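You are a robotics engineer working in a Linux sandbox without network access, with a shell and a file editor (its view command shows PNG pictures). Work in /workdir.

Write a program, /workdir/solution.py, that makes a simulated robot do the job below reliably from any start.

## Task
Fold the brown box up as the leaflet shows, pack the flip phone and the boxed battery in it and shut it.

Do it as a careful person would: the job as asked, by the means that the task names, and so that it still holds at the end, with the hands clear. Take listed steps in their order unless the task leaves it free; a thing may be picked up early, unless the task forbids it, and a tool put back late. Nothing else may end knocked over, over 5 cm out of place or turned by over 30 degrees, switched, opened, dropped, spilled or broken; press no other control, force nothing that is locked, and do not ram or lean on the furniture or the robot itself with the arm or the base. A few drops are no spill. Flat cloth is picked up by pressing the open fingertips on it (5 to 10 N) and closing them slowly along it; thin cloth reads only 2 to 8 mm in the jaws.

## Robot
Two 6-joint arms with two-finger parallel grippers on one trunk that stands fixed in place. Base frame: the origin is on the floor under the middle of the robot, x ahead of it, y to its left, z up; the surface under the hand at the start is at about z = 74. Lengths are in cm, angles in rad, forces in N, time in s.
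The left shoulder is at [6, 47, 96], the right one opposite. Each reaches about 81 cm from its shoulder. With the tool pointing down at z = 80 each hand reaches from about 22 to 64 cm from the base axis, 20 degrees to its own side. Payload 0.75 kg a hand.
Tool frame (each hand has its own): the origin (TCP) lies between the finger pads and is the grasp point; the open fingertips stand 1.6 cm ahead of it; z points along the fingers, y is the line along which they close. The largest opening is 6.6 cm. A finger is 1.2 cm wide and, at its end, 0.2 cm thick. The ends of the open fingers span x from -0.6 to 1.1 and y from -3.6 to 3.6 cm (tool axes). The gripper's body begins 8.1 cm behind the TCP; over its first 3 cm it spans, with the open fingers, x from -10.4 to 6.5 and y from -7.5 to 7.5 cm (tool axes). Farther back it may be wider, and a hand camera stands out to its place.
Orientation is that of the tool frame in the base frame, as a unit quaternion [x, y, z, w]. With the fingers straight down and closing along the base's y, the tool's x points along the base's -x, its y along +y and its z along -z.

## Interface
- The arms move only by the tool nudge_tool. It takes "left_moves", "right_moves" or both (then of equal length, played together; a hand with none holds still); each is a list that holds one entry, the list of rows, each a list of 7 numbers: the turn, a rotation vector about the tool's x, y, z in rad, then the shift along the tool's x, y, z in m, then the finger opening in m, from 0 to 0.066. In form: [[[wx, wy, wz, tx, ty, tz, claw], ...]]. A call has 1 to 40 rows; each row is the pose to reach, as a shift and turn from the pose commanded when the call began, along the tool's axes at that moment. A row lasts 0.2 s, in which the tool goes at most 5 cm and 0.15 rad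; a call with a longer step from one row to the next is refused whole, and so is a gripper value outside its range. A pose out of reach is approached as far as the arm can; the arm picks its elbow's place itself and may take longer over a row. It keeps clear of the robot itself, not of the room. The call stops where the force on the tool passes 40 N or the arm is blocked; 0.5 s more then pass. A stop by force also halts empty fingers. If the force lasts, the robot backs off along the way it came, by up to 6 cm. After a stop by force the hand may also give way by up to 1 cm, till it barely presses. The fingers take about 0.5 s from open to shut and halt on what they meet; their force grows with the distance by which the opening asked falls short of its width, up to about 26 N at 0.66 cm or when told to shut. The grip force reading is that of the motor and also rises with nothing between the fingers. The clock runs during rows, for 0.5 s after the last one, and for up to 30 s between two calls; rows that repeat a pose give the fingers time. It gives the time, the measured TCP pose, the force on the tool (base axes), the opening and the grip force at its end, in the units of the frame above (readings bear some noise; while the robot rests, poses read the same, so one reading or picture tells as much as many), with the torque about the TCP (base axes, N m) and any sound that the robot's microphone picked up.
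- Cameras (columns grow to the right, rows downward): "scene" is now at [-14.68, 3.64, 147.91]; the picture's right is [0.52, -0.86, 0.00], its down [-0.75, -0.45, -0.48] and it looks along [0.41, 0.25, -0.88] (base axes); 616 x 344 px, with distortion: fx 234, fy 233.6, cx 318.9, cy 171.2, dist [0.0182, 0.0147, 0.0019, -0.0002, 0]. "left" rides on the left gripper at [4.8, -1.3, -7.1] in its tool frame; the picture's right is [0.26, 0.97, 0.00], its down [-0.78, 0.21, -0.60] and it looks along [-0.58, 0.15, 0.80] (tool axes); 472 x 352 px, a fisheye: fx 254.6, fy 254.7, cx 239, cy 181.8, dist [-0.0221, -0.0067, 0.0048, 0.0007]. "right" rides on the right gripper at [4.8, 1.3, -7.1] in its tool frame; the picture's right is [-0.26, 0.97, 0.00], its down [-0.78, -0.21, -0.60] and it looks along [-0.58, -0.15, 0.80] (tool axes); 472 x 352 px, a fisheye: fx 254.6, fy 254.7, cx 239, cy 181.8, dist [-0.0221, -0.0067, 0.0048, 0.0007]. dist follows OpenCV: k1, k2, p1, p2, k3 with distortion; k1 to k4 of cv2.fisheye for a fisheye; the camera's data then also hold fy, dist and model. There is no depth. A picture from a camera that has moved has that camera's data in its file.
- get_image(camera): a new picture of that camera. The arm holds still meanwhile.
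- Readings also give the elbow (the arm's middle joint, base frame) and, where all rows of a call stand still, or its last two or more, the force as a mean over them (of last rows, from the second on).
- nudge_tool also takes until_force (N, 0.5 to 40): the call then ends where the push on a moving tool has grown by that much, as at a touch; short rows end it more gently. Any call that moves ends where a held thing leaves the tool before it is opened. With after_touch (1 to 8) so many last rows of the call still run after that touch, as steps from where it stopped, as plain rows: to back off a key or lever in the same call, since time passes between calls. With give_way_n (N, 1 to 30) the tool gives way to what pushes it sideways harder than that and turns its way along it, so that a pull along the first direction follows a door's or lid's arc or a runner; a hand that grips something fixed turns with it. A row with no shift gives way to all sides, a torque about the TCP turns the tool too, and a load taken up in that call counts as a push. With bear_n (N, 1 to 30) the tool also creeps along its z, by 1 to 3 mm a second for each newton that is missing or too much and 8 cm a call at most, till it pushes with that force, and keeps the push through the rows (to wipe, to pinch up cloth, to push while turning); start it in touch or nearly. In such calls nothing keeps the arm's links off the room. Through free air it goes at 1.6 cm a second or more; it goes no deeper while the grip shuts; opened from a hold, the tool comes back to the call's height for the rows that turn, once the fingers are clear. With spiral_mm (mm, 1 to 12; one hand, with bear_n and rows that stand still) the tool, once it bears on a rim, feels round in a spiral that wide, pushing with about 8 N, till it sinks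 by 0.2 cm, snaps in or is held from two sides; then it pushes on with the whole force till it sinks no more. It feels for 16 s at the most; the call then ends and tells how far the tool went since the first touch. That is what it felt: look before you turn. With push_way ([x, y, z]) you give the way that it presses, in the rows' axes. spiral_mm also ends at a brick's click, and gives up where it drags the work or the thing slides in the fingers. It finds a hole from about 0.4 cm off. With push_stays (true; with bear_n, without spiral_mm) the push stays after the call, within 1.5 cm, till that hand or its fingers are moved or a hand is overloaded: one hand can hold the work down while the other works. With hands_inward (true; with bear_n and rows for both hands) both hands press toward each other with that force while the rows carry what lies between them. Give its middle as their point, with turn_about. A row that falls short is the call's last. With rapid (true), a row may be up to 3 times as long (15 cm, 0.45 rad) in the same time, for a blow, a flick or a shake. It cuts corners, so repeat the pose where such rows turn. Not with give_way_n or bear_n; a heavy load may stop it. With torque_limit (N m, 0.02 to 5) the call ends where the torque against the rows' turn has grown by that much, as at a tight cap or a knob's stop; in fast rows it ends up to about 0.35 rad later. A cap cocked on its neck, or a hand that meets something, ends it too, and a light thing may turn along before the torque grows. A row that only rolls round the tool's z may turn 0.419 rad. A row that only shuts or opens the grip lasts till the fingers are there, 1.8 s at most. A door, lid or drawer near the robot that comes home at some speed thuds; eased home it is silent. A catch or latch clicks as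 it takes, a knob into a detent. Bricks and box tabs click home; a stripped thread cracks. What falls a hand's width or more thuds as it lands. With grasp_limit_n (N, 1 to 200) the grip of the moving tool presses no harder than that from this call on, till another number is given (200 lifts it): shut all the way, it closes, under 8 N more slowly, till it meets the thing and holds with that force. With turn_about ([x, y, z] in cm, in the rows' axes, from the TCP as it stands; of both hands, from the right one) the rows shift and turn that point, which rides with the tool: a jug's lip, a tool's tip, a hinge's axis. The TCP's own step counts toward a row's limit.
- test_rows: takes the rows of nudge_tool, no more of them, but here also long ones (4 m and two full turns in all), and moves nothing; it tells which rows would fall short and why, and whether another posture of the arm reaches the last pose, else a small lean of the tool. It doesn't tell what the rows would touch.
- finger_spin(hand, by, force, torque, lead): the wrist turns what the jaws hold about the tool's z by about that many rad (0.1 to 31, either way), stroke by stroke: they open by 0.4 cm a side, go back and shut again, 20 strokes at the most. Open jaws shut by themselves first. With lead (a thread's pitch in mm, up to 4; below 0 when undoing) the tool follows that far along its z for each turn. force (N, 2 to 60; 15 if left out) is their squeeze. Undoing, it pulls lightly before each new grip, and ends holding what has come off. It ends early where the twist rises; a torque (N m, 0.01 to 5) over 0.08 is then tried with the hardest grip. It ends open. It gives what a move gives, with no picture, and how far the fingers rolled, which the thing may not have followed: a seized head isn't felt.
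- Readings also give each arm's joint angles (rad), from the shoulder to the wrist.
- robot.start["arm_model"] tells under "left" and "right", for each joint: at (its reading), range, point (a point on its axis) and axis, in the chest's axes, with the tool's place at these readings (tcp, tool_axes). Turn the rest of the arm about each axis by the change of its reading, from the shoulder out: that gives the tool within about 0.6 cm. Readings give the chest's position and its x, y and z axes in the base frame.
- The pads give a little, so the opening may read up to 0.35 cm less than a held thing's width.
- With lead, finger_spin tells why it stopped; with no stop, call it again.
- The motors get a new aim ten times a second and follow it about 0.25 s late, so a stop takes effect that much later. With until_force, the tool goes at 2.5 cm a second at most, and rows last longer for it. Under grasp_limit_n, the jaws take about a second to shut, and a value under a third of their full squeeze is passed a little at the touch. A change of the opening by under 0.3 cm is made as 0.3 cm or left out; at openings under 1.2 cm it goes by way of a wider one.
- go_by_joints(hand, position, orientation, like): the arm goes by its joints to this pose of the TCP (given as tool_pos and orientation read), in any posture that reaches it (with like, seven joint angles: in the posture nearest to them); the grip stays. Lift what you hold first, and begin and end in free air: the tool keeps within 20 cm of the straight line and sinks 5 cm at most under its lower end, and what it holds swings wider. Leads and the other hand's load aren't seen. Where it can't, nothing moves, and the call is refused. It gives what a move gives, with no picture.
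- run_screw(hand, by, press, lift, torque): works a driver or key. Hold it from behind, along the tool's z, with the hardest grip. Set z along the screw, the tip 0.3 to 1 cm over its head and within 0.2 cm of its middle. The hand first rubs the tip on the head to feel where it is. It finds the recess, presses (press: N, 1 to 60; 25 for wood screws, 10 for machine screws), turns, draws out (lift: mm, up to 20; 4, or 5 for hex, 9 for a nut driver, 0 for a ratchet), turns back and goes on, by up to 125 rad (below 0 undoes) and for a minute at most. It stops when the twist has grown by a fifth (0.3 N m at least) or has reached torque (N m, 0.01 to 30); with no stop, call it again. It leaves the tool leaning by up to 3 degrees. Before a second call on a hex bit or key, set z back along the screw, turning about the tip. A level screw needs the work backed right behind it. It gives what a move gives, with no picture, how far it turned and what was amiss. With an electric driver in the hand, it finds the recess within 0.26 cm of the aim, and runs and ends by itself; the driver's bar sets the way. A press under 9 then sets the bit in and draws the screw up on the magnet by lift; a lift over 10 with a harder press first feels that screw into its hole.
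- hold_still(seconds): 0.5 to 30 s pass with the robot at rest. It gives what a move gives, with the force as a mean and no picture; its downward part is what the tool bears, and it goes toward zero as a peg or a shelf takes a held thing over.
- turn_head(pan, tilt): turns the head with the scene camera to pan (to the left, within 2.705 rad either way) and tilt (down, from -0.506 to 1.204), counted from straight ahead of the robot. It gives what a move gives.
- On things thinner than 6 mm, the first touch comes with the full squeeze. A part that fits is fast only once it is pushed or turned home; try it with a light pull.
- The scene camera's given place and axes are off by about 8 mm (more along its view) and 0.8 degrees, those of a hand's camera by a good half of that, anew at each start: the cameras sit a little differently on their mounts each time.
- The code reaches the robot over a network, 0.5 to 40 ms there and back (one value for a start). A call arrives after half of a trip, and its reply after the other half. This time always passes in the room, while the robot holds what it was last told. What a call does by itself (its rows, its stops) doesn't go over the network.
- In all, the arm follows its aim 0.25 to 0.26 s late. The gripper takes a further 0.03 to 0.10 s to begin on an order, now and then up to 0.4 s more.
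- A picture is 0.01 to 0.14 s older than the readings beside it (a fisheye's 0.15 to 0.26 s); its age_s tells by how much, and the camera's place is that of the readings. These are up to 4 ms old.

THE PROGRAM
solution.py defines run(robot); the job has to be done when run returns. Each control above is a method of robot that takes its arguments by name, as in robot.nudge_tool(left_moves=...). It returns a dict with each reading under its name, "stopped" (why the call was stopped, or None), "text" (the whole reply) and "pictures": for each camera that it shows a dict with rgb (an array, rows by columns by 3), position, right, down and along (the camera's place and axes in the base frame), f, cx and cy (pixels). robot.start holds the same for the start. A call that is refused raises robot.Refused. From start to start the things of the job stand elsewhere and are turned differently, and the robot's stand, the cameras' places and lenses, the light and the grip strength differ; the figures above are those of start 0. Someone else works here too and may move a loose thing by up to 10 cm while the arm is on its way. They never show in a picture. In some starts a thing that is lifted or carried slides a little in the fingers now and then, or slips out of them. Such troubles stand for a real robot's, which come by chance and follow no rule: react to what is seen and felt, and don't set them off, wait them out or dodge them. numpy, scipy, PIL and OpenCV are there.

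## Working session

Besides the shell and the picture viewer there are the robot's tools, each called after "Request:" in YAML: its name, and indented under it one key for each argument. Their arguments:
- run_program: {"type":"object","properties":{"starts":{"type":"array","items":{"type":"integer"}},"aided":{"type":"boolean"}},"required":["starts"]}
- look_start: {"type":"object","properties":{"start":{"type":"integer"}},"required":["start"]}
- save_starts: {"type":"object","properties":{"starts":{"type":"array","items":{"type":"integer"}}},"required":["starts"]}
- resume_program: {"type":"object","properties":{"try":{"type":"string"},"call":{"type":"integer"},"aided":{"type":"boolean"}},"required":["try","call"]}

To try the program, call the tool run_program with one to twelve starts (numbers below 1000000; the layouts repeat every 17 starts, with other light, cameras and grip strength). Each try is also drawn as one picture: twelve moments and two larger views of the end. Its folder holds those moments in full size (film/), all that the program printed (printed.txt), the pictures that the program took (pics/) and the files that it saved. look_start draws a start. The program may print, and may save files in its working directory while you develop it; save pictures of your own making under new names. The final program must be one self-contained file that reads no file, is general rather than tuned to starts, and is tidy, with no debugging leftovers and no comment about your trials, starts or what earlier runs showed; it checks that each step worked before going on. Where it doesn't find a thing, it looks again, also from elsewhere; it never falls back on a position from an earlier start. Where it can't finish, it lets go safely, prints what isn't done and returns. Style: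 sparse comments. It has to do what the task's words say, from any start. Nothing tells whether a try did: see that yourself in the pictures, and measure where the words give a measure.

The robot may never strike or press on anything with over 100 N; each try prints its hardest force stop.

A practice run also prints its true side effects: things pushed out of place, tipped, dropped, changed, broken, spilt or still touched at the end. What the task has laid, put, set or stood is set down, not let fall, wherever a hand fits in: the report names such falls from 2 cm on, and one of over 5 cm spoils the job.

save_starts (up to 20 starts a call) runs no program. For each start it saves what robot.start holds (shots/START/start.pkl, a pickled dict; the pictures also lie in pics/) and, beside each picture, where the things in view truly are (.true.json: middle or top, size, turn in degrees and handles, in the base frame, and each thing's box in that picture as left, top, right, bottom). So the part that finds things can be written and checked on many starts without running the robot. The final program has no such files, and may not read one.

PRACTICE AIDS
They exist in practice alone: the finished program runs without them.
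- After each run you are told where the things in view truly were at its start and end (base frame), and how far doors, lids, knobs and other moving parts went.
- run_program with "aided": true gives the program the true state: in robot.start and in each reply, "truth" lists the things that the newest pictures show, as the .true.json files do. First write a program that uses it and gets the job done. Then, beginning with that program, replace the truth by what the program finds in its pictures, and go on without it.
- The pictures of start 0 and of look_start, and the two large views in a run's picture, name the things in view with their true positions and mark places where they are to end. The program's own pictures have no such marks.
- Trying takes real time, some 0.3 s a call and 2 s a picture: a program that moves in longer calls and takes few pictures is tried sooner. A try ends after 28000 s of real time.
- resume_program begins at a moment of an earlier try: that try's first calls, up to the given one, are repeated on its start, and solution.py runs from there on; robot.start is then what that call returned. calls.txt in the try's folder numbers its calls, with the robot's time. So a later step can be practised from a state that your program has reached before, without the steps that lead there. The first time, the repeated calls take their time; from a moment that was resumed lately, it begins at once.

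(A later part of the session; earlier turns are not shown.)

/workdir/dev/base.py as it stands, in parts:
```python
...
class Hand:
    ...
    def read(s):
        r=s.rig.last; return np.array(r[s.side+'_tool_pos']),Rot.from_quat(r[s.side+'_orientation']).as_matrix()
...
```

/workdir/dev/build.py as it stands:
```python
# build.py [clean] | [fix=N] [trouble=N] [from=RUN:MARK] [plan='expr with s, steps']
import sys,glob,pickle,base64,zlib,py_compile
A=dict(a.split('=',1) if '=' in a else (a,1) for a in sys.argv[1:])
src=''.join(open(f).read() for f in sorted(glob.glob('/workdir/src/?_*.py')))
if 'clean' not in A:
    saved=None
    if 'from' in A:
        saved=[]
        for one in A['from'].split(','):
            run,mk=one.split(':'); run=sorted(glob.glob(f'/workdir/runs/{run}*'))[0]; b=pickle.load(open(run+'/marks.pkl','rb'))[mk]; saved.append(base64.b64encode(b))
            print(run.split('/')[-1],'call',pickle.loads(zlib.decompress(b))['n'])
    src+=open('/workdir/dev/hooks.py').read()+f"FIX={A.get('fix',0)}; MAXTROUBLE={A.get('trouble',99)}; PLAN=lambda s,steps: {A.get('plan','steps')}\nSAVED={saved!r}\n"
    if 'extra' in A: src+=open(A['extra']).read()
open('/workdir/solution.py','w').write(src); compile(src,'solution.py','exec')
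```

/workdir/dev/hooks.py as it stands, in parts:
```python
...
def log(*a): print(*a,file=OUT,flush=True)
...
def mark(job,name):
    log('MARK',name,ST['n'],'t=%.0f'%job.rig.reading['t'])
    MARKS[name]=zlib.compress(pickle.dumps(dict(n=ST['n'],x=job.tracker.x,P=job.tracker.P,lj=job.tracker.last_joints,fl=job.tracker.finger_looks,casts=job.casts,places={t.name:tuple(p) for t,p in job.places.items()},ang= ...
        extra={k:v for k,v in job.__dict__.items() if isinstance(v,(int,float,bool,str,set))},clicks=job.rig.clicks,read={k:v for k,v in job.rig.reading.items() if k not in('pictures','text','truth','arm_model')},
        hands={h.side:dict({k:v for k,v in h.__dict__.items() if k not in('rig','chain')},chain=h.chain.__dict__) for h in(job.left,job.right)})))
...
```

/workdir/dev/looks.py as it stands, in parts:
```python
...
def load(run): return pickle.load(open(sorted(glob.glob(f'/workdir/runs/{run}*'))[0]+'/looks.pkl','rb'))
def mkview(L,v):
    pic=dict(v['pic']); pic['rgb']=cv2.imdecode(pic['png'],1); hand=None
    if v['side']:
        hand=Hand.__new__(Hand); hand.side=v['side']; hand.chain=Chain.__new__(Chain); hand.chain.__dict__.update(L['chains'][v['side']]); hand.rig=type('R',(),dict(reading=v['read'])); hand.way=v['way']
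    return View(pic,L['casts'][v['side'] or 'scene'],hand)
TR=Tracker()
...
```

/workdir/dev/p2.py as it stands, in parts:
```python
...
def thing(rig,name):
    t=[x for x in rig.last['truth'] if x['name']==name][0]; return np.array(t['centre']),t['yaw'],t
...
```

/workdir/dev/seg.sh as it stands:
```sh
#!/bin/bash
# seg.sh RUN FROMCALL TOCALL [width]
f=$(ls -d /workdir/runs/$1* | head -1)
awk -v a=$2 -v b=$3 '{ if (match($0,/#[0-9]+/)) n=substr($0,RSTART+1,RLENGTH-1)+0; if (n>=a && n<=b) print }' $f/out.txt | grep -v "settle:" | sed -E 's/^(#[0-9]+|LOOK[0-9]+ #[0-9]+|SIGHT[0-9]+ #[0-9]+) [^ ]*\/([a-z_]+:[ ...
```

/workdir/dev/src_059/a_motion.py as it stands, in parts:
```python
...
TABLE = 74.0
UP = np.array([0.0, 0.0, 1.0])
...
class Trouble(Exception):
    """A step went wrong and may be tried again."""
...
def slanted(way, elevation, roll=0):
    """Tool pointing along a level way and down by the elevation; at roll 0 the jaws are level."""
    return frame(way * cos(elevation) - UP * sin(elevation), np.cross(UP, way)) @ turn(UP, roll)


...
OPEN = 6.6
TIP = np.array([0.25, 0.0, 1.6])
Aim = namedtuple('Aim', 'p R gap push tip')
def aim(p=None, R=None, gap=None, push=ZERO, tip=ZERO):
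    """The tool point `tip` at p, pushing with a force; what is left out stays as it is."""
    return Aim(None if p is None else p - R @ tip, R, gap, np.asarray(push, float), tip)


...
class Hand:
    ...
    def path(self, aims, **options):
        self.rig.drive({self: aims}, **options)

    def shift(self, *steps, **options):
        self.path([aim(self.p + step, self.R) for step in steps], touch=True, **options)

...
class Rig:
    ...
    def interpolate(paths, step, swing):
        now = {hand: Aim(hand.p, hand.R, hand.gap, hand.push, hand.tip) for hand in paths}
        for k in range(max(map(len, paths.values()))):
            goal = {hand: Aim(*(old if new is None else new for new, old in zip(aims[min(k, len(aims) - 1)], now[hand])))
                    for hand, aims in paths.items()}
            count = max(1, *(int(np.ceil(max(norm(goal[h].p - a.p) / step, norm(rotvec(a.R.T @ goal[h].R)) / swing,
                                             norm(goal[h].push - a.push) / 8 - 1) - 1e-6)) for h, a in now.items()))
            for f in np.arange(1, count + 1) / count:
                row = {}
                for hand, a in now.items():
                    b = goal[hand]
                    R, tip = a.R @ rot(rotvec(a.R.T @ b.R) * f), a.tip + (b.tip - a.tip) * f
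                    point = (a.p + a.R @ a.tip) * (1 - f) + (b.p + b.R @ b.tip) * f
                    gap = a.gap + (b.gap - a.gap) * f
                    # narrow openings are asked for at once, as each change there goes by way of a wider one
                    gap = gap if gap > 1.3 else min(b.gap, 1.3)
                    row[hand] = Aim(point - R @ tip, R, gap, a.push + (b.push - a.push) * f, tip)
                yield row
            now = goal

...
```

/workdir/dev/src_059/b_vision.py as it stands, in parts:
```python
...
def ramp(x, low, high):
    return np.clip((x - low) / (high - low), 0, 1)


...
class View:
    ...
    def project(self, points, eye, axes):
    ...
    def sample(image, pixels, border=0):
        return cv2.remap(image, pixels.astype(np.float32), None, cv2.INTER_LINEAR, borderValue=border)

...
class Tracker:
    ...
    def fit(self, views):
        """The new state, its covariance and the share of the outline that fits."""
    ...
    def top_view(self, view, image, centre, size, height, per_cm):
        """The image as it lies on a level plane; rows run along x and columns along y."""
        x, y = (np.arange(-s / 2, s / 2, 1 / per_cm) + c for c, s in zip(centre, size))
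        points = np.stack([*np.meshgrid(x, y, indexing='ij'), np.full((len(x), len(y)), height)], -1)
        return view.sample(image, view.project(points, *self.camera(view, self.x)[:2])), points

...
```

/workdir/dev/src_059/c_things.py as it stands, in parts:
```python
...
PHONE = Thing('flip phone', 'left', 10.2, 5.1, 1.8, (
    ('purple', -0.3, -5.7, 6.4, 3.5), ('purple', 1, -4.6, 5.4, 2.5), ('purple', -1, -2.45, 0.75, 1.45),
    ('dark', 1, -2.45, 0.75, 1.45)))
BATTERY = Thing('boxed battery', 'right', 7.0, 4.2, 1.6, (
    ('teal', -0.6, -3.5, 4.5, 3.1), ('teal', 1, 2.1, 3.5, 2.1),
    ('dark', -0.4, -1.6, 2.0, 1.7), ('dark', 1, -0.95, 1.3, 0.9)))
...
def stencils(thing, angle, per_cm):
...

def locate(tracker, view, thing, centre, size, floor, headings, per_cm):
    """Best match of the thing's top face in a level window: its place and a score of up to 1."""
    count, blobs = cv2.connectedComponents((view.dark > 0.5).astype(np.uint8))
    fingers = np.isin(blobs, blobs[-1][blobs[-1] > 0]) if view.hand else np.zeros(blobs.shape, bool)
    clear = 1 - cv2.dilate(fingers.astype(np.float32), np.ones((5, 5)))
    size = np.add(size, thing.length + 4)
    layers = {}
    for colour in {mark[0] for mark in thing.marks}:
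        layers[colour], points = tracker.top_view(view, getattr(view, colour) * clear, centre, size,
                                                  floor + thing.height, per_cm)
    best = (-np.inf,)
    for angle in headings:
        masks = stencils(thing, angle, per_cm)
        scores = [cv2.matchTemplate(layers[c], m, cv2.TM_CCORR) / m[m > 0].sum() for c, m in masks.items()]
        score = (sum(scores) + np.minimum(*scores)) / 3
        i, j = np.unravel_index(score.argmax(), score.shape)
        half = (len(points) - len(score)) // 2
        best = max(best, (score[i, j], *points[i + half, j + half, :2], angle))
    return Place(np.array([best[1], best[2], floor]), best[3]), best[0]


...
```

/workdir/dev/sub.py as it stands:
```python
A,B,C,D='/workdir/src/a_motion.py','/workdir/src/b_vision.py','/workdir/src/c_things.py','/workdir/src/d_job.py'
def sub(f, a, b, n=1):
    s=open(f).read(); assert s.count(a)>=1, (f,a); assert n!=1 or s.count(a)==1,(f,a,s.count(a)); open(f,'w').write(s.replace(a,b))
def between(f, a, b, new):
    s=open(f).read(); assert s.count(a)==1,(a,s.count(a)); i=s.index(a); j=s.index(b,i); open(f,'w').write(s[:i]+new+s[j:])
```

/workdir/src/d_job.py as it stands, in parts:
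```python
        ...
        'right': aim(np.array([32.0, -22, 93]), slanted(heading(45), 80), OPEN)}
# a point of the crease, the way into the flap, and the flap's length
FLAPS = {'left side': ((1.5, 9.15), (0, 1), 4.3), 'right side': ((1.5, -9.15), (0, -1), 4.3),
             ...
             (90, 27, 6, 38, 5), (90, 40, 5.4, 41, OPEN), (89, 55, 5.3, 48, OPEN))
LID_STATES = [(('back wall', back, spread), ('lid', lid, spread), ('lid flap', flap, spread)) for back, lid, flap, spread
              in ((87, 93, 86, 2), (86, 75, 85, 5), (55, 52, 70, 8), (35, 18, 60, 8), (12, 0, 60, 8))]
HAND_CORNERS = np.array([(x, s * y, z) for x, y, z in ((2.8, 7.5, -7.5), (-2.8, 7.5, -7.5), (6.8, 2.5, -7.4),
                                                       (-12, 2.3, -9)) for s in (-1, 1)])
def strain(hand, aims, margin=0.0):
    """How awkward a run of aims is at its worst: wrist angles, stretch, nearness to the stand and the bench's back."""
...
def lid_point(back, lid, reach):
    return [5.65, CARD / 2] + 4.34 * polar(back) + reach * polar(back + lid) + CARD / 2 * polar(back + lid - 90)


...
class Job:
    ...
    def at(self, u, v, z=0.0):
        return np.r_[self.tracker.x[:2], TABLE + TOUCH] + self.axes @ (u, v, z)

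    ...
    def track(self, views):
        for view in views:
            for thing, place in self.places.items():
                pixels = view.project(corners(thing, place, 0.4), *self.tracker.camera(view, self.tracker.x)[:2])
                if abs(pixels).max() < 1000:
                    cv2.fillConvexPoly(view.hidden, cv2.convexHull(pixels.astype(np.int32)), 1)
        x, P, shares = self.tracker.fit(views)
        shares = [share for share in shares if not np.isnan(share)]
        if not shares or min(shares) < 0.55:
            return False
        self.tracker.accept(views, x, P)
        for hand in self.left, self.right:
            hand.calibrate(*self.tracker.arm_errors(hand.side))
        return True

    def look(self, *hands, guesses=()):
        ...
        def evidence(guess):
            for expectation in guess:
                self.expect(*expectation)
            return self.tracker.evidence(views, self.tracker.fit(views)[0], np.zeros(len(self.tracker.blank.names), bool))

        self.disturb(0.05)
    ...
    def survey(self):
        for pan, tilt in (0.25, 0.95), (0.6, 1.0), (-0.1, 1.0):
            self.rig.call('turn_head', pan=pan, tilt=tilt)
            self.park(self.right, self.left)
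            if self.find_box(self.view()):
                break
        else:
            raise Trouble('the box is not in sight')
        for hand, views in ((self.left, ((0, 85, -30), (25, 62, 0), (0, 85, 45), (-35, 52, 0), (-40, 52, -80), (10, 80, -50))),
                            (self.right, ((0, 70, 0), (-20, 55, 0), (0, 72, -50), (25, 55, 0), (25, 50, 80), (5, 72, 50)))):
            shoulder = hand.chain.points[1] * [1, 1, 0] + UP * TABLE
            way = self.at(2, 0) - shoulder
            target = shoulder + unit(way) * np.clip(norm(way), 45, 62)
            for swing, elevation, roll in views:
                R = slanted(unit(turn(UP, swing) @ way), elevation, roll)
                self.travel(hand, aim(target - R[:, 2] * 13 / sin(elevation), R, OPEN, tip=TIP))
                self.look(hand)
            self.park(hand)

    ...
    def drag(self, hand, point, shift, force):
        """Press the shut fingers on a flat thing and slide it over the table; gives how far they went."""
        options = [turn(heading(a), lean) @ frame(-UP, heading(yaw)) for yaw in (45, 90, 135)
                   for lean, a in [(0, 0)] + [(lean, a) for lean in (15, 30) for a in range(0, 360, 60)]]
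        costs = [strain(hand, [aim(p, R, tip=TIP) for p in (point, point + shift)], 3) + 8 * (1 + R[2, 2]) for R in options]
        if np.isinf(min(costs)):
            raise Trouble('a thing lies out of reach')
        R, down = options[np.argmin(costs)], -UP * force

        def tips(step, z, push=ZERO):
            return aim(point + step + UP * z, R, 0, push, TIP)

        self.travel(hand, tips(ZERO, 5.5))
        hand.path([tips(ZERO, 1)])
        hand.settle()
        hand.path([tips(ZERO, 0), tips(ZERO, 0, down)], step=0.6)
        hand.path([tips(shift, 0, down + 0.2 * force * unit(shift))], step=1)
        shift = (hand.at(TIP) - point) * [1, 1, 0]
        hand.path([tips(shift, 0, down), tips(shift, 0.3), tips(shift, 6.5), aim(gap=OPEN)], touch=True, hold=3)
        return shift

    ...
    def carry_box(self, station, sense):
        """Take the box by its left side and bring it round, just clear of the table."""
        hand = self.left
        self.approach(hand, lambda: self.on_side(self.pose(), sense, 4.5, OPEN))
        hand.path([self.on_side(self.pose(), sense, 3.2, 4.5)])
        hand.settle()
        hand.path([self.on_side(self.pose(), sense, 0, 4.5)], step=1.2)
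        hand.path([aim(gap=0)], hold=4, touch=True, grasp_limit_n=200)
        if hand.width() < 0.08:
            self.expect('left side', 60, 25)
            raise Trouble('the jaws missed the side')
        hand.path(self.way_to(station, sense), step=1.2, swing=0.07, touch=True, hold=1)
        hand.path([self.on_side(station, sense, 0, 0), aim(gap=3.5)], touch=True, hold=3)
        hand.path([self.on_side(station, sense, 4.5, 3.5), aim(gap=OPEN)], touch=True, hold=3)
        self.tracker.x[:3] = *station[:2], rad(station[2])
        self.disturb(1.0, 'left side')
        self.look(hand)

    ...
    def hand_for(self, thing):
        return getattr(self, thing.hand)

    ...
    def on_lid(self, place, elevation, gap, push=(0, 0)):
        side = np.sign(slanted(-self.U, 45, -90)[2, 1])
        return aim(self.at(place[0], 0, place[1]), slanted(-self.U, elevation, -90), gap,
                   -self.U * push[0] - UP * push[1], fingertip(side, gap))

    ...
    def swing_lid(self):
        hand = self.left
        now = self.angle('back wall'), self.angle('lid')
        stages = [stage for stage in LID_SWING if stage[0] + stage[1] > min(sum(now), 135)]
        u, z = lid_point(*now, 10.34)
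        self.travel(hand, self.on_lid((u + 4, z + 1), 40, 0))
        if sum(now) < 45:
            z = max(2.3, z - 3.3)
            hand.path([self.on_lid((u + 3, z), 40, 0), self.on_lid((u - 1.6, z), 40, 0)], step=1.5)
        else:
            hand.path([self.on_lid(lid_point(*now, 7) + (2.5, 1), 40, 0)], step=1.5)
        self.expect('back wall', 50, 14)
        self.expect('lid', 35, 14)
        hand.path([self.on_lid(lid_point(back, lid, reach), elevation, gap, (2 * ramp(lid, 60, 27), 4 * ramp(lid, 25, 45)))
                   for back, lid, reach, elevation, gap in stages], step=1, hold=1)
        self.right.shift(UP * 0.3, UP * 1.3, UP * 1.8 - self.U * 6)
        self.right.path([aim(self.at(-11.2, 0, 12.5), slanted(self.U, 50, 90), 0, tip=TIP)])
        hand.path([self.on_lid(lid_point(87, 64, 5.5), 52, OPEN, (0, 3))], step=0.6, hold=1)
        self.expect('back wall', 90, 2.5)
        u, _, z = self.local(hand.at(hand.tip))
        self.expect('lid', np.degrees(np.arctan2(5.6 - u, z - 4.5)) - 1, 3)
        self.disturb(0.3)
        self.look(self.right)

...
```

```bash
cd /workdir && dev/seg.sh 043_start4 592 612 170 | head -30; ls runs/043_start4; grep -i -h "side effects\|fell\|fall" runs/043_start4/*.txt | head -5 | cut -c1-300
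```

```text
SIGHT12 #592 sight:1411 flip phone [39.7 41.9 74 ] 178 0.88 err [0.75 -0.42 0 ] 0
SIGHT13 #594 sight:1411 flip phone [39.7 41.9 74 ] 178 0.89 err [0.75 -0.42 0 ] 0
#595 take:1440 l [38.8 -2.1 2.6] e [-0.2 -0.1 -0.2] g6.58 F [1 -1 3] 
#597 take:1442 l [39.1 -1.9 0.3] e [0 0.1 -0 ] g6.58 F [2 -1 3] 
#598 take:1443 l [39.1 -2.1 1.9] e [0.1 0.1 -0.1] g5.00 F [2 1 6] 
 ! #599 stopped in row 7 (left hand): the held thing left the tool; the commanded pose is now the measured one
#599 carry:1459 l [33.2 -1.5 3.8] e [0 0 0] g0.00 F [1 -0 0] 
TROUBLE #599 stopped in row 7 (left hand): the held thing left the tool; the commanded pose is now the measured one ['where:1743', 'pack_things:1524', 'where:1743', 'pack
#600 withdraw:1635 l [33.5 -1.4 3.9] e [0.3 0.1 0.1] g1.19 F [-2 1 -3] 
#601 withdraw:1636 l [33.4 -1.6 12.4] e [0.2 -0.1 0.6] g1.19 F [-1 -1 -4] 
#602 travel:224 l [37.4 3.4 23.3] e [0.1 0.6 0.4] g6.61 F [6 -2 0] 
LOOK82 #603 recover:1658 ok [0.97] dpose [0.6 -0.3 -0.1] iw=89(-2.6)
MARK pack_things.1 603 t=907
MARK pack_b.1 603 t=907
MARK pack_f.1 603 t=907
SIGHT14 #604 find:1376 flip phone [39.3 39.3 74 ] 184 0.62 err [0.53 -0.67 0 ] 4
#605 travel:224 l [36.7 -2.2 8.5] e [0.2 -0.2 0.1] g6.61 F [-6 0 2] 
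SIGHT15 #606 sight:1411 flip phone [39.5 39.5 74 ] 180 0.88 err [0.74 -0.46 0 ] 0
SIGHT16 #608 sight:1411 flip phone [39.5 39.5 74 ] 180 0.88 err [0.74 -0.46 0 ] 0
#609 take:1440 l [36.9 -1.9 3 ] e [0.2 -0 0.1] g6.61 F [1 -1 2] 
#612 take:1442 l [36.9 -1.8 0.3] e [0.2 0.1 -0 ] g6.61 F [2 2 2] 
calls.txt
film
film.png
looks.pkl
marks.pkl
out.txt
pics
printed.txt
solution.py
```

```bash
cd /workdir && cat > /tmp/e.py <<'EOF'
exec(open('/workdir/dev/sub.py').read())
sub(D,"step=1.2, swing=0.07, touch=True, hold=1)","step=1.2, swing=0.07, touch=True, carry=True, hold=1)")
sub(A,'''            goal = {hand: Aim(*(old if new is None else new for new, old in zip(aims[min(k, len(aims) - 1)], now[hand])))
                    for hand, aims in paths.items()}
''','''            goal = {h: Aim(*(old if new is None else new for new, old in zip(aims[min(k, len(aims) - 1)], now[h])))
                    for h, aims in paths.items()}
''')
sub(D,'''LID_STATES = [(('back wall', back, spread), ('lid', lid, spread), ('lid flap', flap, spread)) for back, lid, flap, spread
              in ((87, 93, 86, 2), (86, 75, 85, 5), (55, 52, 70, 8), (35, 18, 60, 8), (12, 0, 60, 8))]
''','''LID_STATES = [[(panel, angle, spread) for panel, angle in zip(('back wall', 'lid', 'lid flap'), angles)]
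              for *angles, spread in ((87, 93, 86, 2), (86, 75, 85, 5), (55, 52, 70, 8), (35, 18, 60, 8),
                                      (12, 0, 60, 8))]
''')
sub(D,'''            return self.tracker.evidence(views, self.tracker.fit(views)[0], np.zeros(len(self.tracker.blank.names), bool))
''','''            none = np.zeros(len(self.tracker.blank.names), bool)
            return self.tracker.evidence(views, self.tracker.fit(views)[0], none)
''')
sub(D,'''        for hand, views in ((self.left, ((0, 85, -30), (25, 62, 0), (0, 85, 45), (-35, 52, 0), (-40, 52, -80), (10, 80, -50))),
                            (self.right, ((0, 70, 0), (-20, 55, 0), (0, 72, -50), (25, 55, 0), (25, 50, 80), (5, 72, 50)))):
''','''        for hand in self.left, self.right:
''')
sub(D,"in views:\n                R = slanted(","in SURVEY[hand.side]:\n                R = slanted(")
sub(D,"# a point of the crease, the way into the flap","""# swing, elevation and roll of the hand for the first looks, which calibrate its arm and camera
SURVEY = {'left': ((0, 85, -30), (25, 62, 0), (0, 85, 45), (-35, 52, 0), (-40, 52, -80), (10, 80, -50)),
          'right': ((0, 70, 0), (-20, 55, 0), (0, 72, -50), (25, 55, 0), (25, 50, 80), (5, 72, 50))}
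# a point of the crease, the way into the flap""")
sub(D,'''        costs = [strain(hand, [aim(p, R, tip=TIP) for p in (point, point + shift)], 3) + 8 * (1 + R[2, 2]) for R in options]
''','''        costs = [strain(hand, [aim(p, R, tip=TIP) for p in (point, point + shift)], 3) + 8 * (1 + R[2, 2])
                 for R in options]
''')
sub(D,'''        hand.path([self.on_lid(lid_point(back, lid, reach), elevation, gap, (2 * ramp(lid, 60, 27), 4 * ramp(lid, 25, 45)))
''','''        hand.path([self.on_lid(lid_point(back, lid, reach), elevation, gap,
                               (2 * ramp(lid, 60, 27), 4 * ramp(lid, 25, 45)))
''')
EOF
python3 /tmp/e.py; awk 'length>120 {print FILENAME": "FNR": "length}' src/*.py
cat > dev/x_slip.py <<'EOF'

_carry=Job.carry; DROP=dict(DROPS)
def carry_(s,thing,goal,spin):
    if thing.name[0] not in DROP: return _carry(s,thing,goal,spin)
    f=DROP.pop(thing.name[0]); hand=s.hand_for(thing); src=hand.at(s.foot)
    _carry(s,thing,src+(goal-src)*f,spin*f); hand.path([aim(gap=OPEN)],hold=3,touch=True); hand.shift(UP*3); hand.path([aim(gap=0)],hold=3,touch=True)
    log('DROPPED',[(t['centre'],t['yaw'],t.get('tilt')) for t in ST['T'] if t['name']==thing.name]); raise Trouble('test slip')
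Job.carry=carry_
EOF
mk(){ (echo "DROPS=$1"; cat dev/x_slip.py) > /tmp/x.py; python3 dev/build.py fix=0 trouble=8 from=059_start45:pack_b.0 plan='steps[6:]' extra=/tmp/x.py; }; mk "dict(b=0.55,f=0.85)"
```

```text
059_start45 call 539
```

Request:
resume_program:
  try: "059_start45"
  call: 539
  aided: true

```text
start 45: the program ran to its end; ended at 947 s after 149 calls; force stops 0; side effects: none; picture: runs/060_start45/film.png
truly, at the start (base frame, cm): brown box middle [32.4, 19.1, 74.1], turned -87.0 degrees; flip phone middle [45.8, 41.0, 74.9], turned -152.0 degrees; brown box inside top [32.6, 19.1, 74.3], turned -87.0 degrees; boxed battery middle [39.5, -3.8, 74.8], turned -12.0 degrees; brown box right front ear middle [25.0, 7.3, 74.1], turned to -0.0 degrees (shut 90.0, open 0.0); brown box right side middle [33.0, 7.8, 74.1], turned to 0.0 degrees (shut 90.0, open 0.0); brown box right back ear middle [40.8, 8.2, 74.1], turned to 0.0 degrees (shut 90.0, open 0.0); brown box front wall middle [24.6, 18.6, 74.1], turned to -0.0 degrees (shut 90.0, open 0.0); brown box wall top middle [22.1, 18.5, 74.1], turned to -0.0 degrees (shut 90.0, open 0.0); brown box inner wall middle [19.7, 18.4, 74.1], turned to -0.0 degrees (shut 90.0, open 0.0); brown box back wall middle [40.2, 19.5, 74.1], turned to -0.0 degrees (shut 90.0, open 0.0); brown box right lid wing middle [48.3, 9.7, 74.1], turned to 0.0 degrees (shut 90.0, open 0.0); brown box left side middle [31.8, 30.4, 74.1], turned to 0.0 degrees (shut 90.0, open 0.0); brown box left back ear middle [39.5, 30.8, 74.1], turned to 0.0 degrees (shut 90.0, open 0.0); brown box left front ear middle [23.8, 29.9, 74.1], turned to -0.0 degrees (shut 90.0, open 0.0); brown box left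 lid wing middle [47.2, 30.1, 74.1], turned to 0.0 degrees (shut 90.0, open 0.0)
truly, at the end (base frame, cm): brown box middle [37.0, 2.2, 74.2], turned -2.0 degrees; flip phone middle [45.8, 41.0, 74.9], turned -152.0 degrees; brown box inside top [37.0, 2.3, 74.3], turned -2.0 degrees; boxed battery middle [45.2, -5.5, 77.5], turned -8.0 degrees; red charging lead middle [29.0, -25.9, 74.2]; red small plug middle [42.1, -22.7, 74.4], turned -90.0 degrees; red large plug middle [42.1, -29.1, 74.4], turned -90.0 degrees; brown box wall top middle [36.8, -3.2, 78.4], turned to 94.4 degrees (shut 90.0, open 0.0); yellow small plug middle [42.1, -35.5, 74.4], turned -90.0 degrees; yellow charging lead middle [29.0, -38.7, 74.2]; brown box left front ear middle [30.4, -3.0, 76.3], turned to 89.5 degrees (shut 90.0, open 0.0); brown box front wall middle [36.8, -3.5, 76.3], turned to 89.3 degrees (shut 90.0, open 0.0); brown box inner wall middle [36.8, -2.8, 76.3], turned to 84.6 degrees (shut 90.0, open 0.0); brown box lid flap middle [37.7, 23.1, 75.8], turned to 67.9 degrees (shut 90.0, open 0.0); yellow large plug middle [42.1, -41.9, 74.4], turned -90.0 degrees; brown box left side middle [27.8, 2.5, 76.3], turned to 90.0 degrees (shut 90.0, open 0.0)
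truly, parts that move: brown box right front ear turns from 90 (shut) to 0 (open) degrees: -0 at the start, -24.2 to 157.4 on the way, 89.5 at the end; brown box right side turns from 90 (shut) to 0 (open) degrees: 0 at the start, 0 to 146.7 on the way, 89.8 at the end; brown box right back ear turns from 90 (shut) to 0 (open) degrees: 0 at the start, -24.6 to 156.3 on the way, 89.8 at the end; brown box front wall turns from 90 (shut) to 0 (open) degrees: -0 at the start, -0.3 to 90.7 on the way, 89.3 at the end; brown box wall top turns from 90 (shut) to 0 (open) degrees: -0 at the start, -0.1 to 98.5 on the way, 94.4 at the end; brown box inner wall turns from 90 (shut) to 0 (open) degrees: -0 at the start, -0.3 to 109.7 on the way, 84.6 at the end; brown box back wall turns from 90 (shut) to 0 (open) degrees: -0 at the start, -0.4 to 0.7 on the way, -0 at the end; brown box right lid wing turns from 90 (shut) to 0 (open) degrees: 0 at the start, 0 to 160.9 on the way, 94.8 at the end
Not done: packing, shutting the lid (the boxed battery is not in sight).
```

```bash
cd /workdir && grep -E "SIGHT|DROPPED|TROUBLE" runs/060_start45/out.txt | sed -E 's/ [^ ]*\/([a-z_]+:[0-9]+) / \1 /' | cut -c1-130 | head -18; ls runs/060_start45/pics | head -40 | tr '\n' ' '
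```

```text
SIGHT0 #540 find:1491 boxed battery [ 51.2 -13.2  74. ] 90 0.76 err [ 0.14 -0.12  0.  ] 0
SIGHT1 #542 sight:1527 boxed battery [ 51.1 -13.3  74. ] 88 0.91 err [ 0.05 -0.21  0.  ] -2
SIGHT2 #544 sight:1527 boxed battery [ 51.1 -13.3  74. ] 90 0.88 err [ 0.04 -0.17  0.  ] 0
DROPPED [([45.2, -5.5, 77.5], -8.0, 65)]
TROUBLE #553 test slip ['where:1908', 'pack_things:1656', 'where:1908', 'pack:1635', 'carry_:1947']
SIGHT3 #559 find:1491 boxed battery [47.2 41.6 74. ] 276 0.25 err [ 2.04 47.08 -2.7 ] -166
SIGHT4 #560 find:1491 boxed battery [47.1 41.5 74. ] 280 0.25 err [ 1.92 46.95 -2.7 ] -162
SIGHT5 #562 find:1491 boxed battery [48.1 -3.1 74. ] 64 0.39 err [ 2.92  2.41 -2.7 ] -18
SIGHT6 #564 find:1491 boxed battery [21.8 -3.2 74. ] 142 0.24 err [-23.42   2.28  -2.7 ] 60
SIGHT7 #566 find:1491 boxed battery [46.7 -7.  74. ] 62 0.25 err [ 1.46 -1.47 -2.7 ] -20
SIGHT8 #569 find:1491 boxed battery [46.7 41.5 74. ] 10 0.23 err [ 1.46 46.99 -2.7 ] -72
SIGHT9 #571 find:1491 boxed battery [42.4 24.6 74. ] 172 0.24 err [-2.75 30.08 -2.7 ] 90
SIGHT10 #573 find:1491 boxed battery [46.8 41.6 74. ] 280 0.23 err [ 1.58 47.08 -2.7 ] -162
TROUBLE #574 the boxed battery is not in sight ['where:1908', 'pack_things:1656', 'where:1908', 'pack:1634', 'take:1536', 'find:14
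SIGHT11 #578 find:1491 boxed battery [47.2 41.5 74. ] 276 0.25 err [ 2.04 46.95 -2.7 ] -166
SIGHT12 #579 find:1491 boxed battery [47.1 41.5 74. ] 280 0.25 err [ 1.92 46.95 -2.7 ] -162
SIGHT13 #581 find:1491 boxed battery [48.1 -3.1 74. ] 64 0.38 err [ 2.92  2.41 -2.7 ] -18
SIGHT14 #583 find:1491 boxed battery [21.8 -3.1 74. ] 142 0.24 err [-23.42   2.41  -2.7 ] 60
591_scene.json 591_scene.png 593_right.json 593_right.png 595_right.json 595_right.png 607_left.json 607_left.png 608_right.json 608_right.png 609_scene.json 609_scene.png 610_scene.json 610_scene.png 611_scene.json 611_scene.png 613_right.json 613_right.png 615_right.json 615_right.png 617_right.json 617_right.png 620_left.json 620_left.png 622_left.json 622_left.png 624_left.json 624_left.png 626_left.json 626_left.png 627_right.json 627_right.png 628_scene.json 628_scene.png 629_scene.json 629_scene.png 630_scene.json 630_scene.png 632_right.json 632_right.png 
```

```bash
cd /workdir/runs/060_start45/pics && python3 -c "
import cv2,numpy as np
a=cv2.imread('611_scene.png')[60:236,230:466]; a=cv2.resize(a,(472,352),interpolation=cv2.INTER_CUBIC)
im=[a]+[cv2.imread(f) for f in ('613_right.png','615_right.png','617_right.png')]
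cv2.imwrite('/tmp/a.png',np.vstack([np.hstack(im[:2]),np.hstack(im[2:])]))"
```

```text
(no output)
```

View /tmp/a.png

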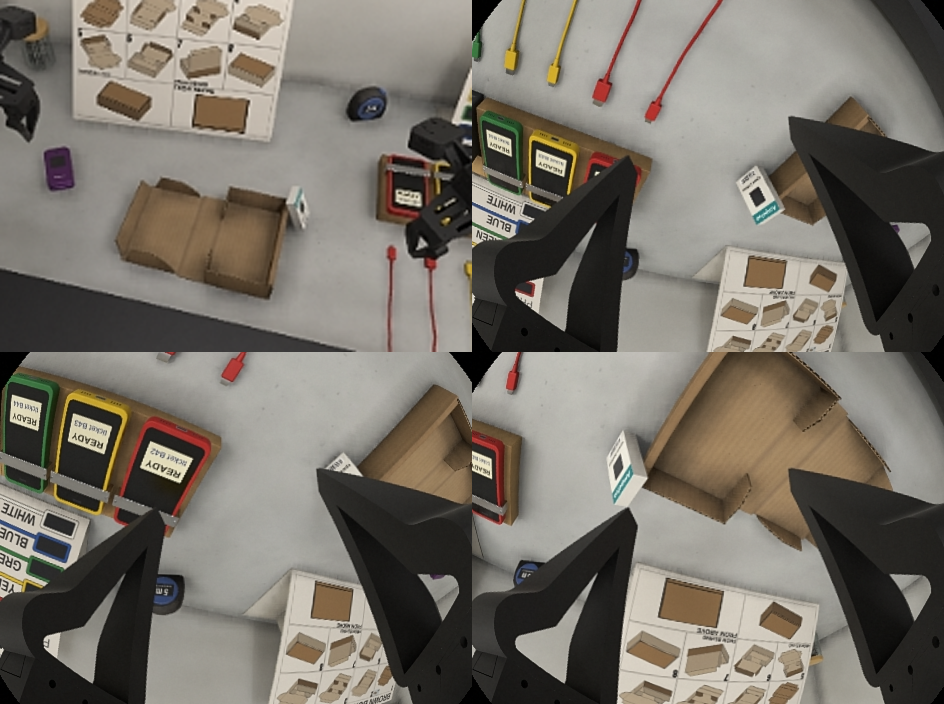

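```bash
cd /workdir && cat > dev/slip.sh <<'EOF'
#!/bin/bash
cd /workdir; (echo "DROPS=$1"; cat dev/x_slip.py) > /tmp/x.py; python3 dev/build.py fix=0 trouble=${2:-6} from=059_start45:pack_b.0 plan='steps[6:7]' extra=/tmp/x.py
EOF
cat > dev/slipsum.sh <<'EOF'
#!/bin/bash
grep -E "SIGHT|DROPPED|TROUBLE|FAILED|CRASH|END" /workdir/runs/$1*/out.txt | sed -E "s/ [^ ]*\/([a-z_]+:[0-9]+) / \1 /; s/\['where.*//; s/ +/ /g" | grep -vE "find.* 0\.[012][0-9] err" | cut -c1-110 | head -${2:-24}
EOF
bash dev/slip.sh "dict(b=0.75,f=0.85)"
```

```text
059_start45 call 539
```

Request:
resume_program:
  try: "059_start45"
  call: 539
  aided: true

```text
start 45: the program ran to its end; ended at 887 s after 66 calls; force stops 0; side effects: none; picture: runs/061_start45/film.png
truly, at the start (base frame, cm): brown box middle [32.4, 19.1, 74.1], turned -87.0 degrees; flip phone middle [45.8, 41.0, 74.9], turned -152.0 degrees; brown box inside top [32.6, 19.1, 74.3], turned -87.0 degrees; boxed battery middle [39.5, -3.8, 74.8], turned -12.0 degrees; brown box right front ear middle [25.0, 7.3, 74.1], turned to -0.0 degrees (shut 90.0, open 0.0); brown box right side middle [33.0, 7.8, 74.1], turned to 0.0 degrees (shut 90.0, open 0.0); brown box right back ear middle [40.8, 8.2, 74.1], turned to 0.0 degrees (shut 90.0, open 0.0); brown box front wall middle [24.6, 18.6, 74.1], turned to -0.0 degrees (shut 90.0, open 0.0); brown box wall top middle [22.1, 18.5, 74.1], turned to -0.0 degrees (shut 90.0, open 0.0); brown box inner wall middle [19.7, 18.4, 74.1], turned to -0.0 degrees (shut 90.0, open 0.0); brown box back wall middle [40.2, 19.5, 74.1], turned to -0.0 degrees (shut 90.0, open 0.0); brown box right lid wing middle [48.3, 9.7, 74.1], turned to 0.0 degrees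 (shut 90.0, open 0.0); brown box left side middle [31.8, 30.4, 74.1], turned to 0.0 degrees (shut 90.0, open 0.0); brown box left back ear middle [39.5, 30.8, 74.1], turned to 0.0 degrees (shut 90.0, open 0.0); brown box left front ear middle [23.8, 29.9, 74.1], turned to -0.0 degrees (shut 90.0, open 0.0); brown box left lid wing middle [47.2, 30.1, 74.1], turned to 0.0 degrees (shut 90.0, open 0.0)
truly, at the end (base frame, cm): brown box middle [37.0, 2.2, 74.2], turned -2.0 degrees; flip phone middle [45.8, 41.0, 74.9], turned -152.0 degrees; brown box inside top [37.0, 2.3, 74.3], turned -2.0 degrees; boxed battery middle [44.2, -1.3, 79.3], turned -1.0 degrees; brown box right side middle [46.1, 1.9, 76.3], turned to 89.8 degrees (shut 90.0, open 0.0); brown box right back ear middle [43.9, 7.3, 76.3], turned to 89.8 degrees (shut 90.0, open 0.0); brown box wall top middle [36.8, -3.2, 78.4], turned to 94.4 degrees (shut 90.0, open 0.0); brown box inner wall middle [36.8, -2.8, 76.3], turned to 84.6 degrees (shut 90.0, open 0.0); brown box front wall middle [36.8, -3.5, 76.3], turned to 89.3 degrees (shut 90.0, open 0.0); brown box back wall middle [37.2, 10.0, 74.2], turned to -0.0 degrees (shut 90.0, open 0.0); brown box left front ear middle [30.4, -3.0, 76.3], turned to 89.5 degrees (shut 90.0, open 0.0); brown box right lid wing middle [46.1, 17.2, 75.7], turned to 94.8 degrees (shut 90.0, open 0.0); brown box left back ear middle [30.5, 7.7, 76.3], turned to 89.3 degrees (shut 90.0, open 0.0); brown box left side middle [27.8, 2.4, 76.3], turned to 90.0 degrees (shut 90.0, open 0.0); brown box lid middle [37.5, 17.3, 74.2], turned to 0.1 degrees (shut 90.0, open 0.0); red small plug middle [42.1, -22.7, 74.4], turned -90.0 degrees
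truly, parts that move: brown box right front ear turns from 90 (shut) to 0 (open) degrees: -0 at the start, -0 to -0 on the way, -0 at the end; brown box right side turns from 90 (shut) to 0 (open) degrees: 0 at the start, 0 to 89.8 on the way, 89.8 at the end; brown box right back ear turns from 90 (shut) to 0 (open) degrees: 0 at the start, 0 to 89.8 on the way, 89.8 at the end; brown box front wall turns from 90 (shut) to 0 (open) degrees: -0 at the start, -0 to 89.3 on the way, 89.3 at the end; brown box wall top turns from 90 (shut) to 0 (open) degrees: -0 at the start, -0 to 94.4 on the way, 94.4 at the end; brown box inner wall turns from 90 (shut) to 0 (open) degrees: -0 at the start, -0 to 84.6 on the way, 84.6 at the end; brown box back wall turns from 90 (shut) to 0 (open) degrees: -0 at the start, -0 to -0 on the way, -0 at the end; brown box right lid wing turns from 90 (shut) to 0 (open) degrees: 0 at the start, 0 to 94.8 on the way, 94.8 at the end
```

```bash
cd /workdir && bash dev/slipsum.sh 061 30
```

```text
SIGHT0 #540 find:1491 boxed battery [ 51.2 -13.2 74. ] 90 0.76 err [ 0.14 -0.12 0. ] 0
SIGHT1 #542 sight:1527 boxed battery [ 51.1 -13.3 74. ] 88 0.90 err [ 0.05 -0.21 0. ] -2
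SIGHT2 #546 sight:1527 boxed battery [ 51.2 -13.4 74. ] 90 0.88 err [ 0.08 -0.3 0. ] 0
DROPPED [([44.2, -1.3, 79.3], -1.0, 2)]
TROUBLE #557 test slip 
SIGHT3 #563 find:1491 boxed battery [48.2 -1.4 74. ] 90 0.59 err [ 4.04 -0.12 -4.5 ] 1
SIGHT4 #565 sight:1527 boxed battery [ 57.2 -10.6 74. ] 170 0.18 err [13.03 -9.34 -4.5 ] 81
TROUBLE #565 the boxed battery is not where it should be 
SIGHT5 #571 find:1491 boxed battery [48.2 -1.4 74. ] 90 0.62 err [ 4.04 -0.12 -4.5 ] 1
SIGHT6 #573 sight:1527 boxed battery [ 57.2 -10.6 74. ] 174 0.18 err [13.03 -9.34 -4.5 ] 85
TROUBLE #573 the boxed battery is not where it should be 
SIGHT7 #579 find:1491 boxed battery [48.2 -1.4 74. ] 90 0.62 err [ 4.04 -0.12 -4.5 ] 1
SIGHT8 #581 sight:1527 boxed battery [ 56.9 -10.6 74. ] 170 0.18 err [12.7 -9.34 -4.5 ] 81
TROUBLE #581 the boxed battery is not where it should be 
SIGHT9 #587 find:1491 boxed battery [48.2 -1.4 74. ] 90 0.61 err [ 4.04 -0.12 -4.5 ] 1
SIGHT10 #589 sight:1527 boxed battery [ 57.3 -10.1 74. ] 226 0.20 err [13.07 -8.76 -4.5 ] 137
TROUBLE #589 the boxed battery is not where it should be 
SIGHT11 #595 find:1491 boxed battery [48.2 -1.4 74. ] 90 0.57 err [ 4.04 -0.12 -4.5 ] 1
SIGHT12 #597 sight:1527 boxed battery [ 56.5 -10.4 74. ] -10 0.18 err [12.28 -9.09 -4.5 ] -99
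TROUBLE #597 the boxed battery is not where it should be 
LOOK5 #602 recover:1823 FAILED [0.55 0.8 0.9 ] dpose [ 0.3 -0.1 -0.3] wt=94(-2.8) iw=85(+4.0)
LOOK7 #602 recover:1823 FAILED [0.55 0.8 0.9 ] dpose [ 0.3 -0.1 -0.2] wt=94(-2.8) iw=85(+4.0)
SIGHT13 #603 find:1491 boxed battery [48.2 -1.4 74. ] 90 0.61 err [ 4.04 -0.12 -4.5 ] 1
SIGHT14 #605 sight:1527 boxed battery [ 56.7 -10.3 74. ] -8 0.18 err [12.49 -9.01 -4.5 ] -97
TROUBLE #605 the boxed battery is not where it should be 
END t=887 {'rfe': 90, 'rs': 90, 'rbe': 90, 'fw': 89, 'wt': 94, 'iw': 85, 'bw': 0, 'rlW': 95, 'ls': 90, 'lbe': 
```

```bash
cd /workdir && grep -n "minimize" src/*.py; cat > /tmp/e.py <<'EOF'
exec(open('/workdir/dev/sub.py').read())
between(C,"def locate(tracker","    size = np.add(size",'''def colour_layers(view, thing):
    """The colour classes of the thing's marks, without the fingers."""
    blobs = cv2.connectedComponents((view.dark > 0.5).astype(np.uint8))[1]
    fingers = np.isin(blobs, blobs[-1][blobs[-1] > 0]) if view.hand else np.zeros(blobs.shape, bool)
    clear = 1 - cv2.dilate(fingers.astype(np.float32), np.ones((5, 5)))
    return {mark[0]: getattr(view, mark[0]) * clear for mark in thing.marks}


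def locate(tracker, view, thing, centre, size, floor, headings, per_cm):
    """Best match of the thing's top face in a level window: its place and a score of up to 1."""
''')
sub(C,'''    for colour in {mark[0] for mark in thing.marks}:
        layers[colour], points = tracker.top_view(view, getattr(view, colour) * clear, centre, size,
                                                  floor + thing.height, per_cm)
''','''    for colour, layer in colour_layers(view, thing).items():
        layers[colour], points = tracker.top_view(view, layer, centre, size, floor + thing.height, per_cm)
''')
s=open(C).read().rstrip('\n')+'''


def locate_askew(tracker, views, thing, near):
    """Middle, axes and score of a thing that need not lie level, from several views."""
    sources = [(view, colour_layers(view, thing), tracker.camera(view, tracker.x)[:2]) for view in views]
    masks, (key, _, start, end, _) = stencils(thing, 0, 3), thing.marks[1]
    patch = np.array([(start + end) / 2, 0, thing.height / 2])

    def seen(colour, points):
        return np.mean([view.sample(layers[colour], view.project(points, *camera))
                        for view, layers, camera in sources], 0)

    def score(spot, axes):
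        scores = []
        for colour, mask in masks.items():
            face = np.c_[(np.argwhere(mask) - len(mask) // 2) / 3 - patch[:2], np.zeros(np.count_nonzero(mask))]
            scores.append(seen(colour, spot + face @ axes.transpose(0, 2, 1)) @ mask[mask != 0] / mask[mask > 0].sum())
        return (sum(scores) + np.minimum(*scores)) / 3

    def axes_of(angles):
        return Rotation.from_euler('ZYX', np.reshape(angles, (-1, 3)), degrees=True).as_matrix()

    room = np.mgrid[-14:14:0.5, -14:14:0.5, 0.5:8:0.5].reshape(3, 56, -1).transpose(1, 2, 0) + [*near[:2], TABLE]
    agreed = seen(key, room)
    spot = room[agreed > 0.85 * agreed.max() - 1e-6].mean(0)
    angles = np.mgrid[0:360:15, -75:76:15, -60:61:20].reshape(3, -1).T
    fits = [minimize(lambda x: -score(x[:3], axes_of(15 * x[3:]))[0], np.r_[spot, first / 15], method='Powell',
                     options={'xtol': 0.05, 'ftol': 0.003})
            for first in angles[np.argsort(-score(spot, axes_of(angles)))[:4]]]
    best = min(fits, key=lambda fit: fit.fun)
    axes = axes_of(15 * best.x[3:])[0]
    return best.x[:3] - axes @ patch, axes, -best.fun


'''
open(C,'w').write(s)
EOF
python3 /tmp/e.py; sed -n 1,22p dev/refit.py | cut -c1-220
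```

```text
src/a_motion.py:12:from scipy.optimize import minimize
# refit recorded looks with the current vision: refit.py REGEX RUN...
import sys,re; sys.argv,args=sys.argv[:1],sys.argv[1:]
exec(open('/workdir/dev/looks.py').read())
out=[]
for d in sorted(sum((glob.glob(f'/workdir/runs/{r}*') for r in args[1:]),[])):
    L=load(d.split('/')[-1])
    for k,r in enumerate(L['looks']):
        if not re.search(args[0],r['where']): continue
        tr,views=rebuild(L,k); loose=[n for n in r['fresh'] if n in r['ang'] and r['P'][tr.index(n),tr.index(n)]>rad(3)**2]
        if not loose: continue
        x,P,sh=tr.fit(views); E={n:np.degrees(x[tr.index(n)])-r['ang'][n] for n in loose}; out+=list(E.values())
        bad={n:'%.0f%+.1f'%(r['ang'][n],e) for n,e in E.items() if abs(e)>(8 if r['ang'][n]<30 else 3.5)}
        if bad: print(d[-11:],k,bad,np.array(sh),flush=True)
print(len(out),'rms',np.sqrt(np.mean(np.clip(out,-10,10)**2)))
```

```bash
cd /workdir && sed -n 1,16p dev/looks.py | cut -c1-260
```

```text
# offline access to a run's looks: L=load('040_start9'); tr,views=rebuild(L,k)
import sys,pickle,json,glob,time
for f in sorted(glob.glob('/workdir/src/?_*.py')): exec(compile(open(f).read(),f,'exec'),globals())
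np.set_printoptions(precision=2,suppress=True,linewidth=200)
def load(run): return pickle.load(open(sorted(glob.glob(f'/workdir/runs/{run}*'))[0]+'/looks.pkl','rb'))
def mkview(L,v):
    pic=dict(v['pic']); pic['rgb']=cv2.imdecode(pic['png'],1); hand=None
    if v['side']:
        hand=Hand.__new__(Hand); hand.side=v['side']; hand.chain=Chain.__new__(Chain); hand.chain.__dict__.update(L['chains'][v['side']]); hand.rig=type('R',(),dict(reading=v['read'])); hand.way=v['way']
    return View(pic,L['casts'][v['side'] or 'scene'],hand)
TR=Tracker()
def rebuild(L,k):
    r=L['looks'][k]; tr=TR; tr.x,tr.P,tr.finger_looks=r['x'].copy(),r['P'].copy(),dict(r['fl']); views=[mkview(L,v) for v in r['views']]
    for view in views:
        for t in PHONE,BATTERY:
            if t.name in r['places']:
```

```bash
cd /workdir && cat > dev/askew.py <<'EOF'
# askew.py RUN k1,k2,.. : full-pose fit on recorded sights
import sys; sys.argv,args=sys.argv[:1],sys.argv[1:]
exec(open('/workdir/dev/looks.py').read())
for run,ks in zip(args[::2],args[1::2]):
    L=load(run); S=[L['sights'][int(k)] for k in ks.split(',')]; TR.x=S[-1]['x']; thing=PHONE if S[0]['thing']==PHONE.name else BATTERY
    t=S[0]['t'][0]; t0=time.time(); p,R,sc=locate_askew(TR,[mkview(L,s['view']) for s in S],thing,np.array(t['centre'])+[3,-2,0])
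    print(run,ks,p,Rotation.from_matrix(R).as_euler('ZYX',degrees=True),'%.2f'%sc,'| true',t['centre'],t['yaw'],t.get('tilt'),'%.1fs'%(time.time()-t0))
EOF
python3 dev/askew.py 060 4,5,7 060 4,5,6,7 061 3,4 061 0,1 059_start31 1,2 2>&1 | tail -8;  python3 dev/askew.py 054_start31 6,7 054_start31 6,7,8
```

```text
060 4,5,6,7 [45.39 -5.55 77.49] [ 80.4  -65.36   2.67] 0.50 | true [45.2, -5.5, 77.5] -8.0 65 0.9s
061 3,4 [44.45 -1.31 79.3 ] [78.07  0.23 -3.87] 0.38 | true [44.2, -1.3, 79.3] -1.0 2 0.7s
061 0,1 [ 51.3  -13.26  74.71] [91.14 -0.97  3.99] 0.89 | true [51.1, -13.1, 74.8] 0.0 0 0.7s
Traceback (most recent call last):
  File "/workdir/dev/askew.py", line 5, in <module>
    L=load(run); S=[L['sights'][int(k)] for k in ks.split(',')]; TR.x=S[-1]['x']; thing=PHONE if S[0]['thing']==PHONE.name else BATTERY
  File "<string>", line 5, in load
IndexError: list index out of range
054_start31 6,7 [30.72 36.63 75.25] [-77.82  -6.67 -22.38] 0.73 | true [30.8, 37.3, 74.9] -78.0 0 0.7s
054_start31 6,7,8 [30.79 36.78 75.07] [-77.69  12.45 -12.94] 0.76 | true [30.8, 37.3, 74.9] -78.0 0 0.9s
```

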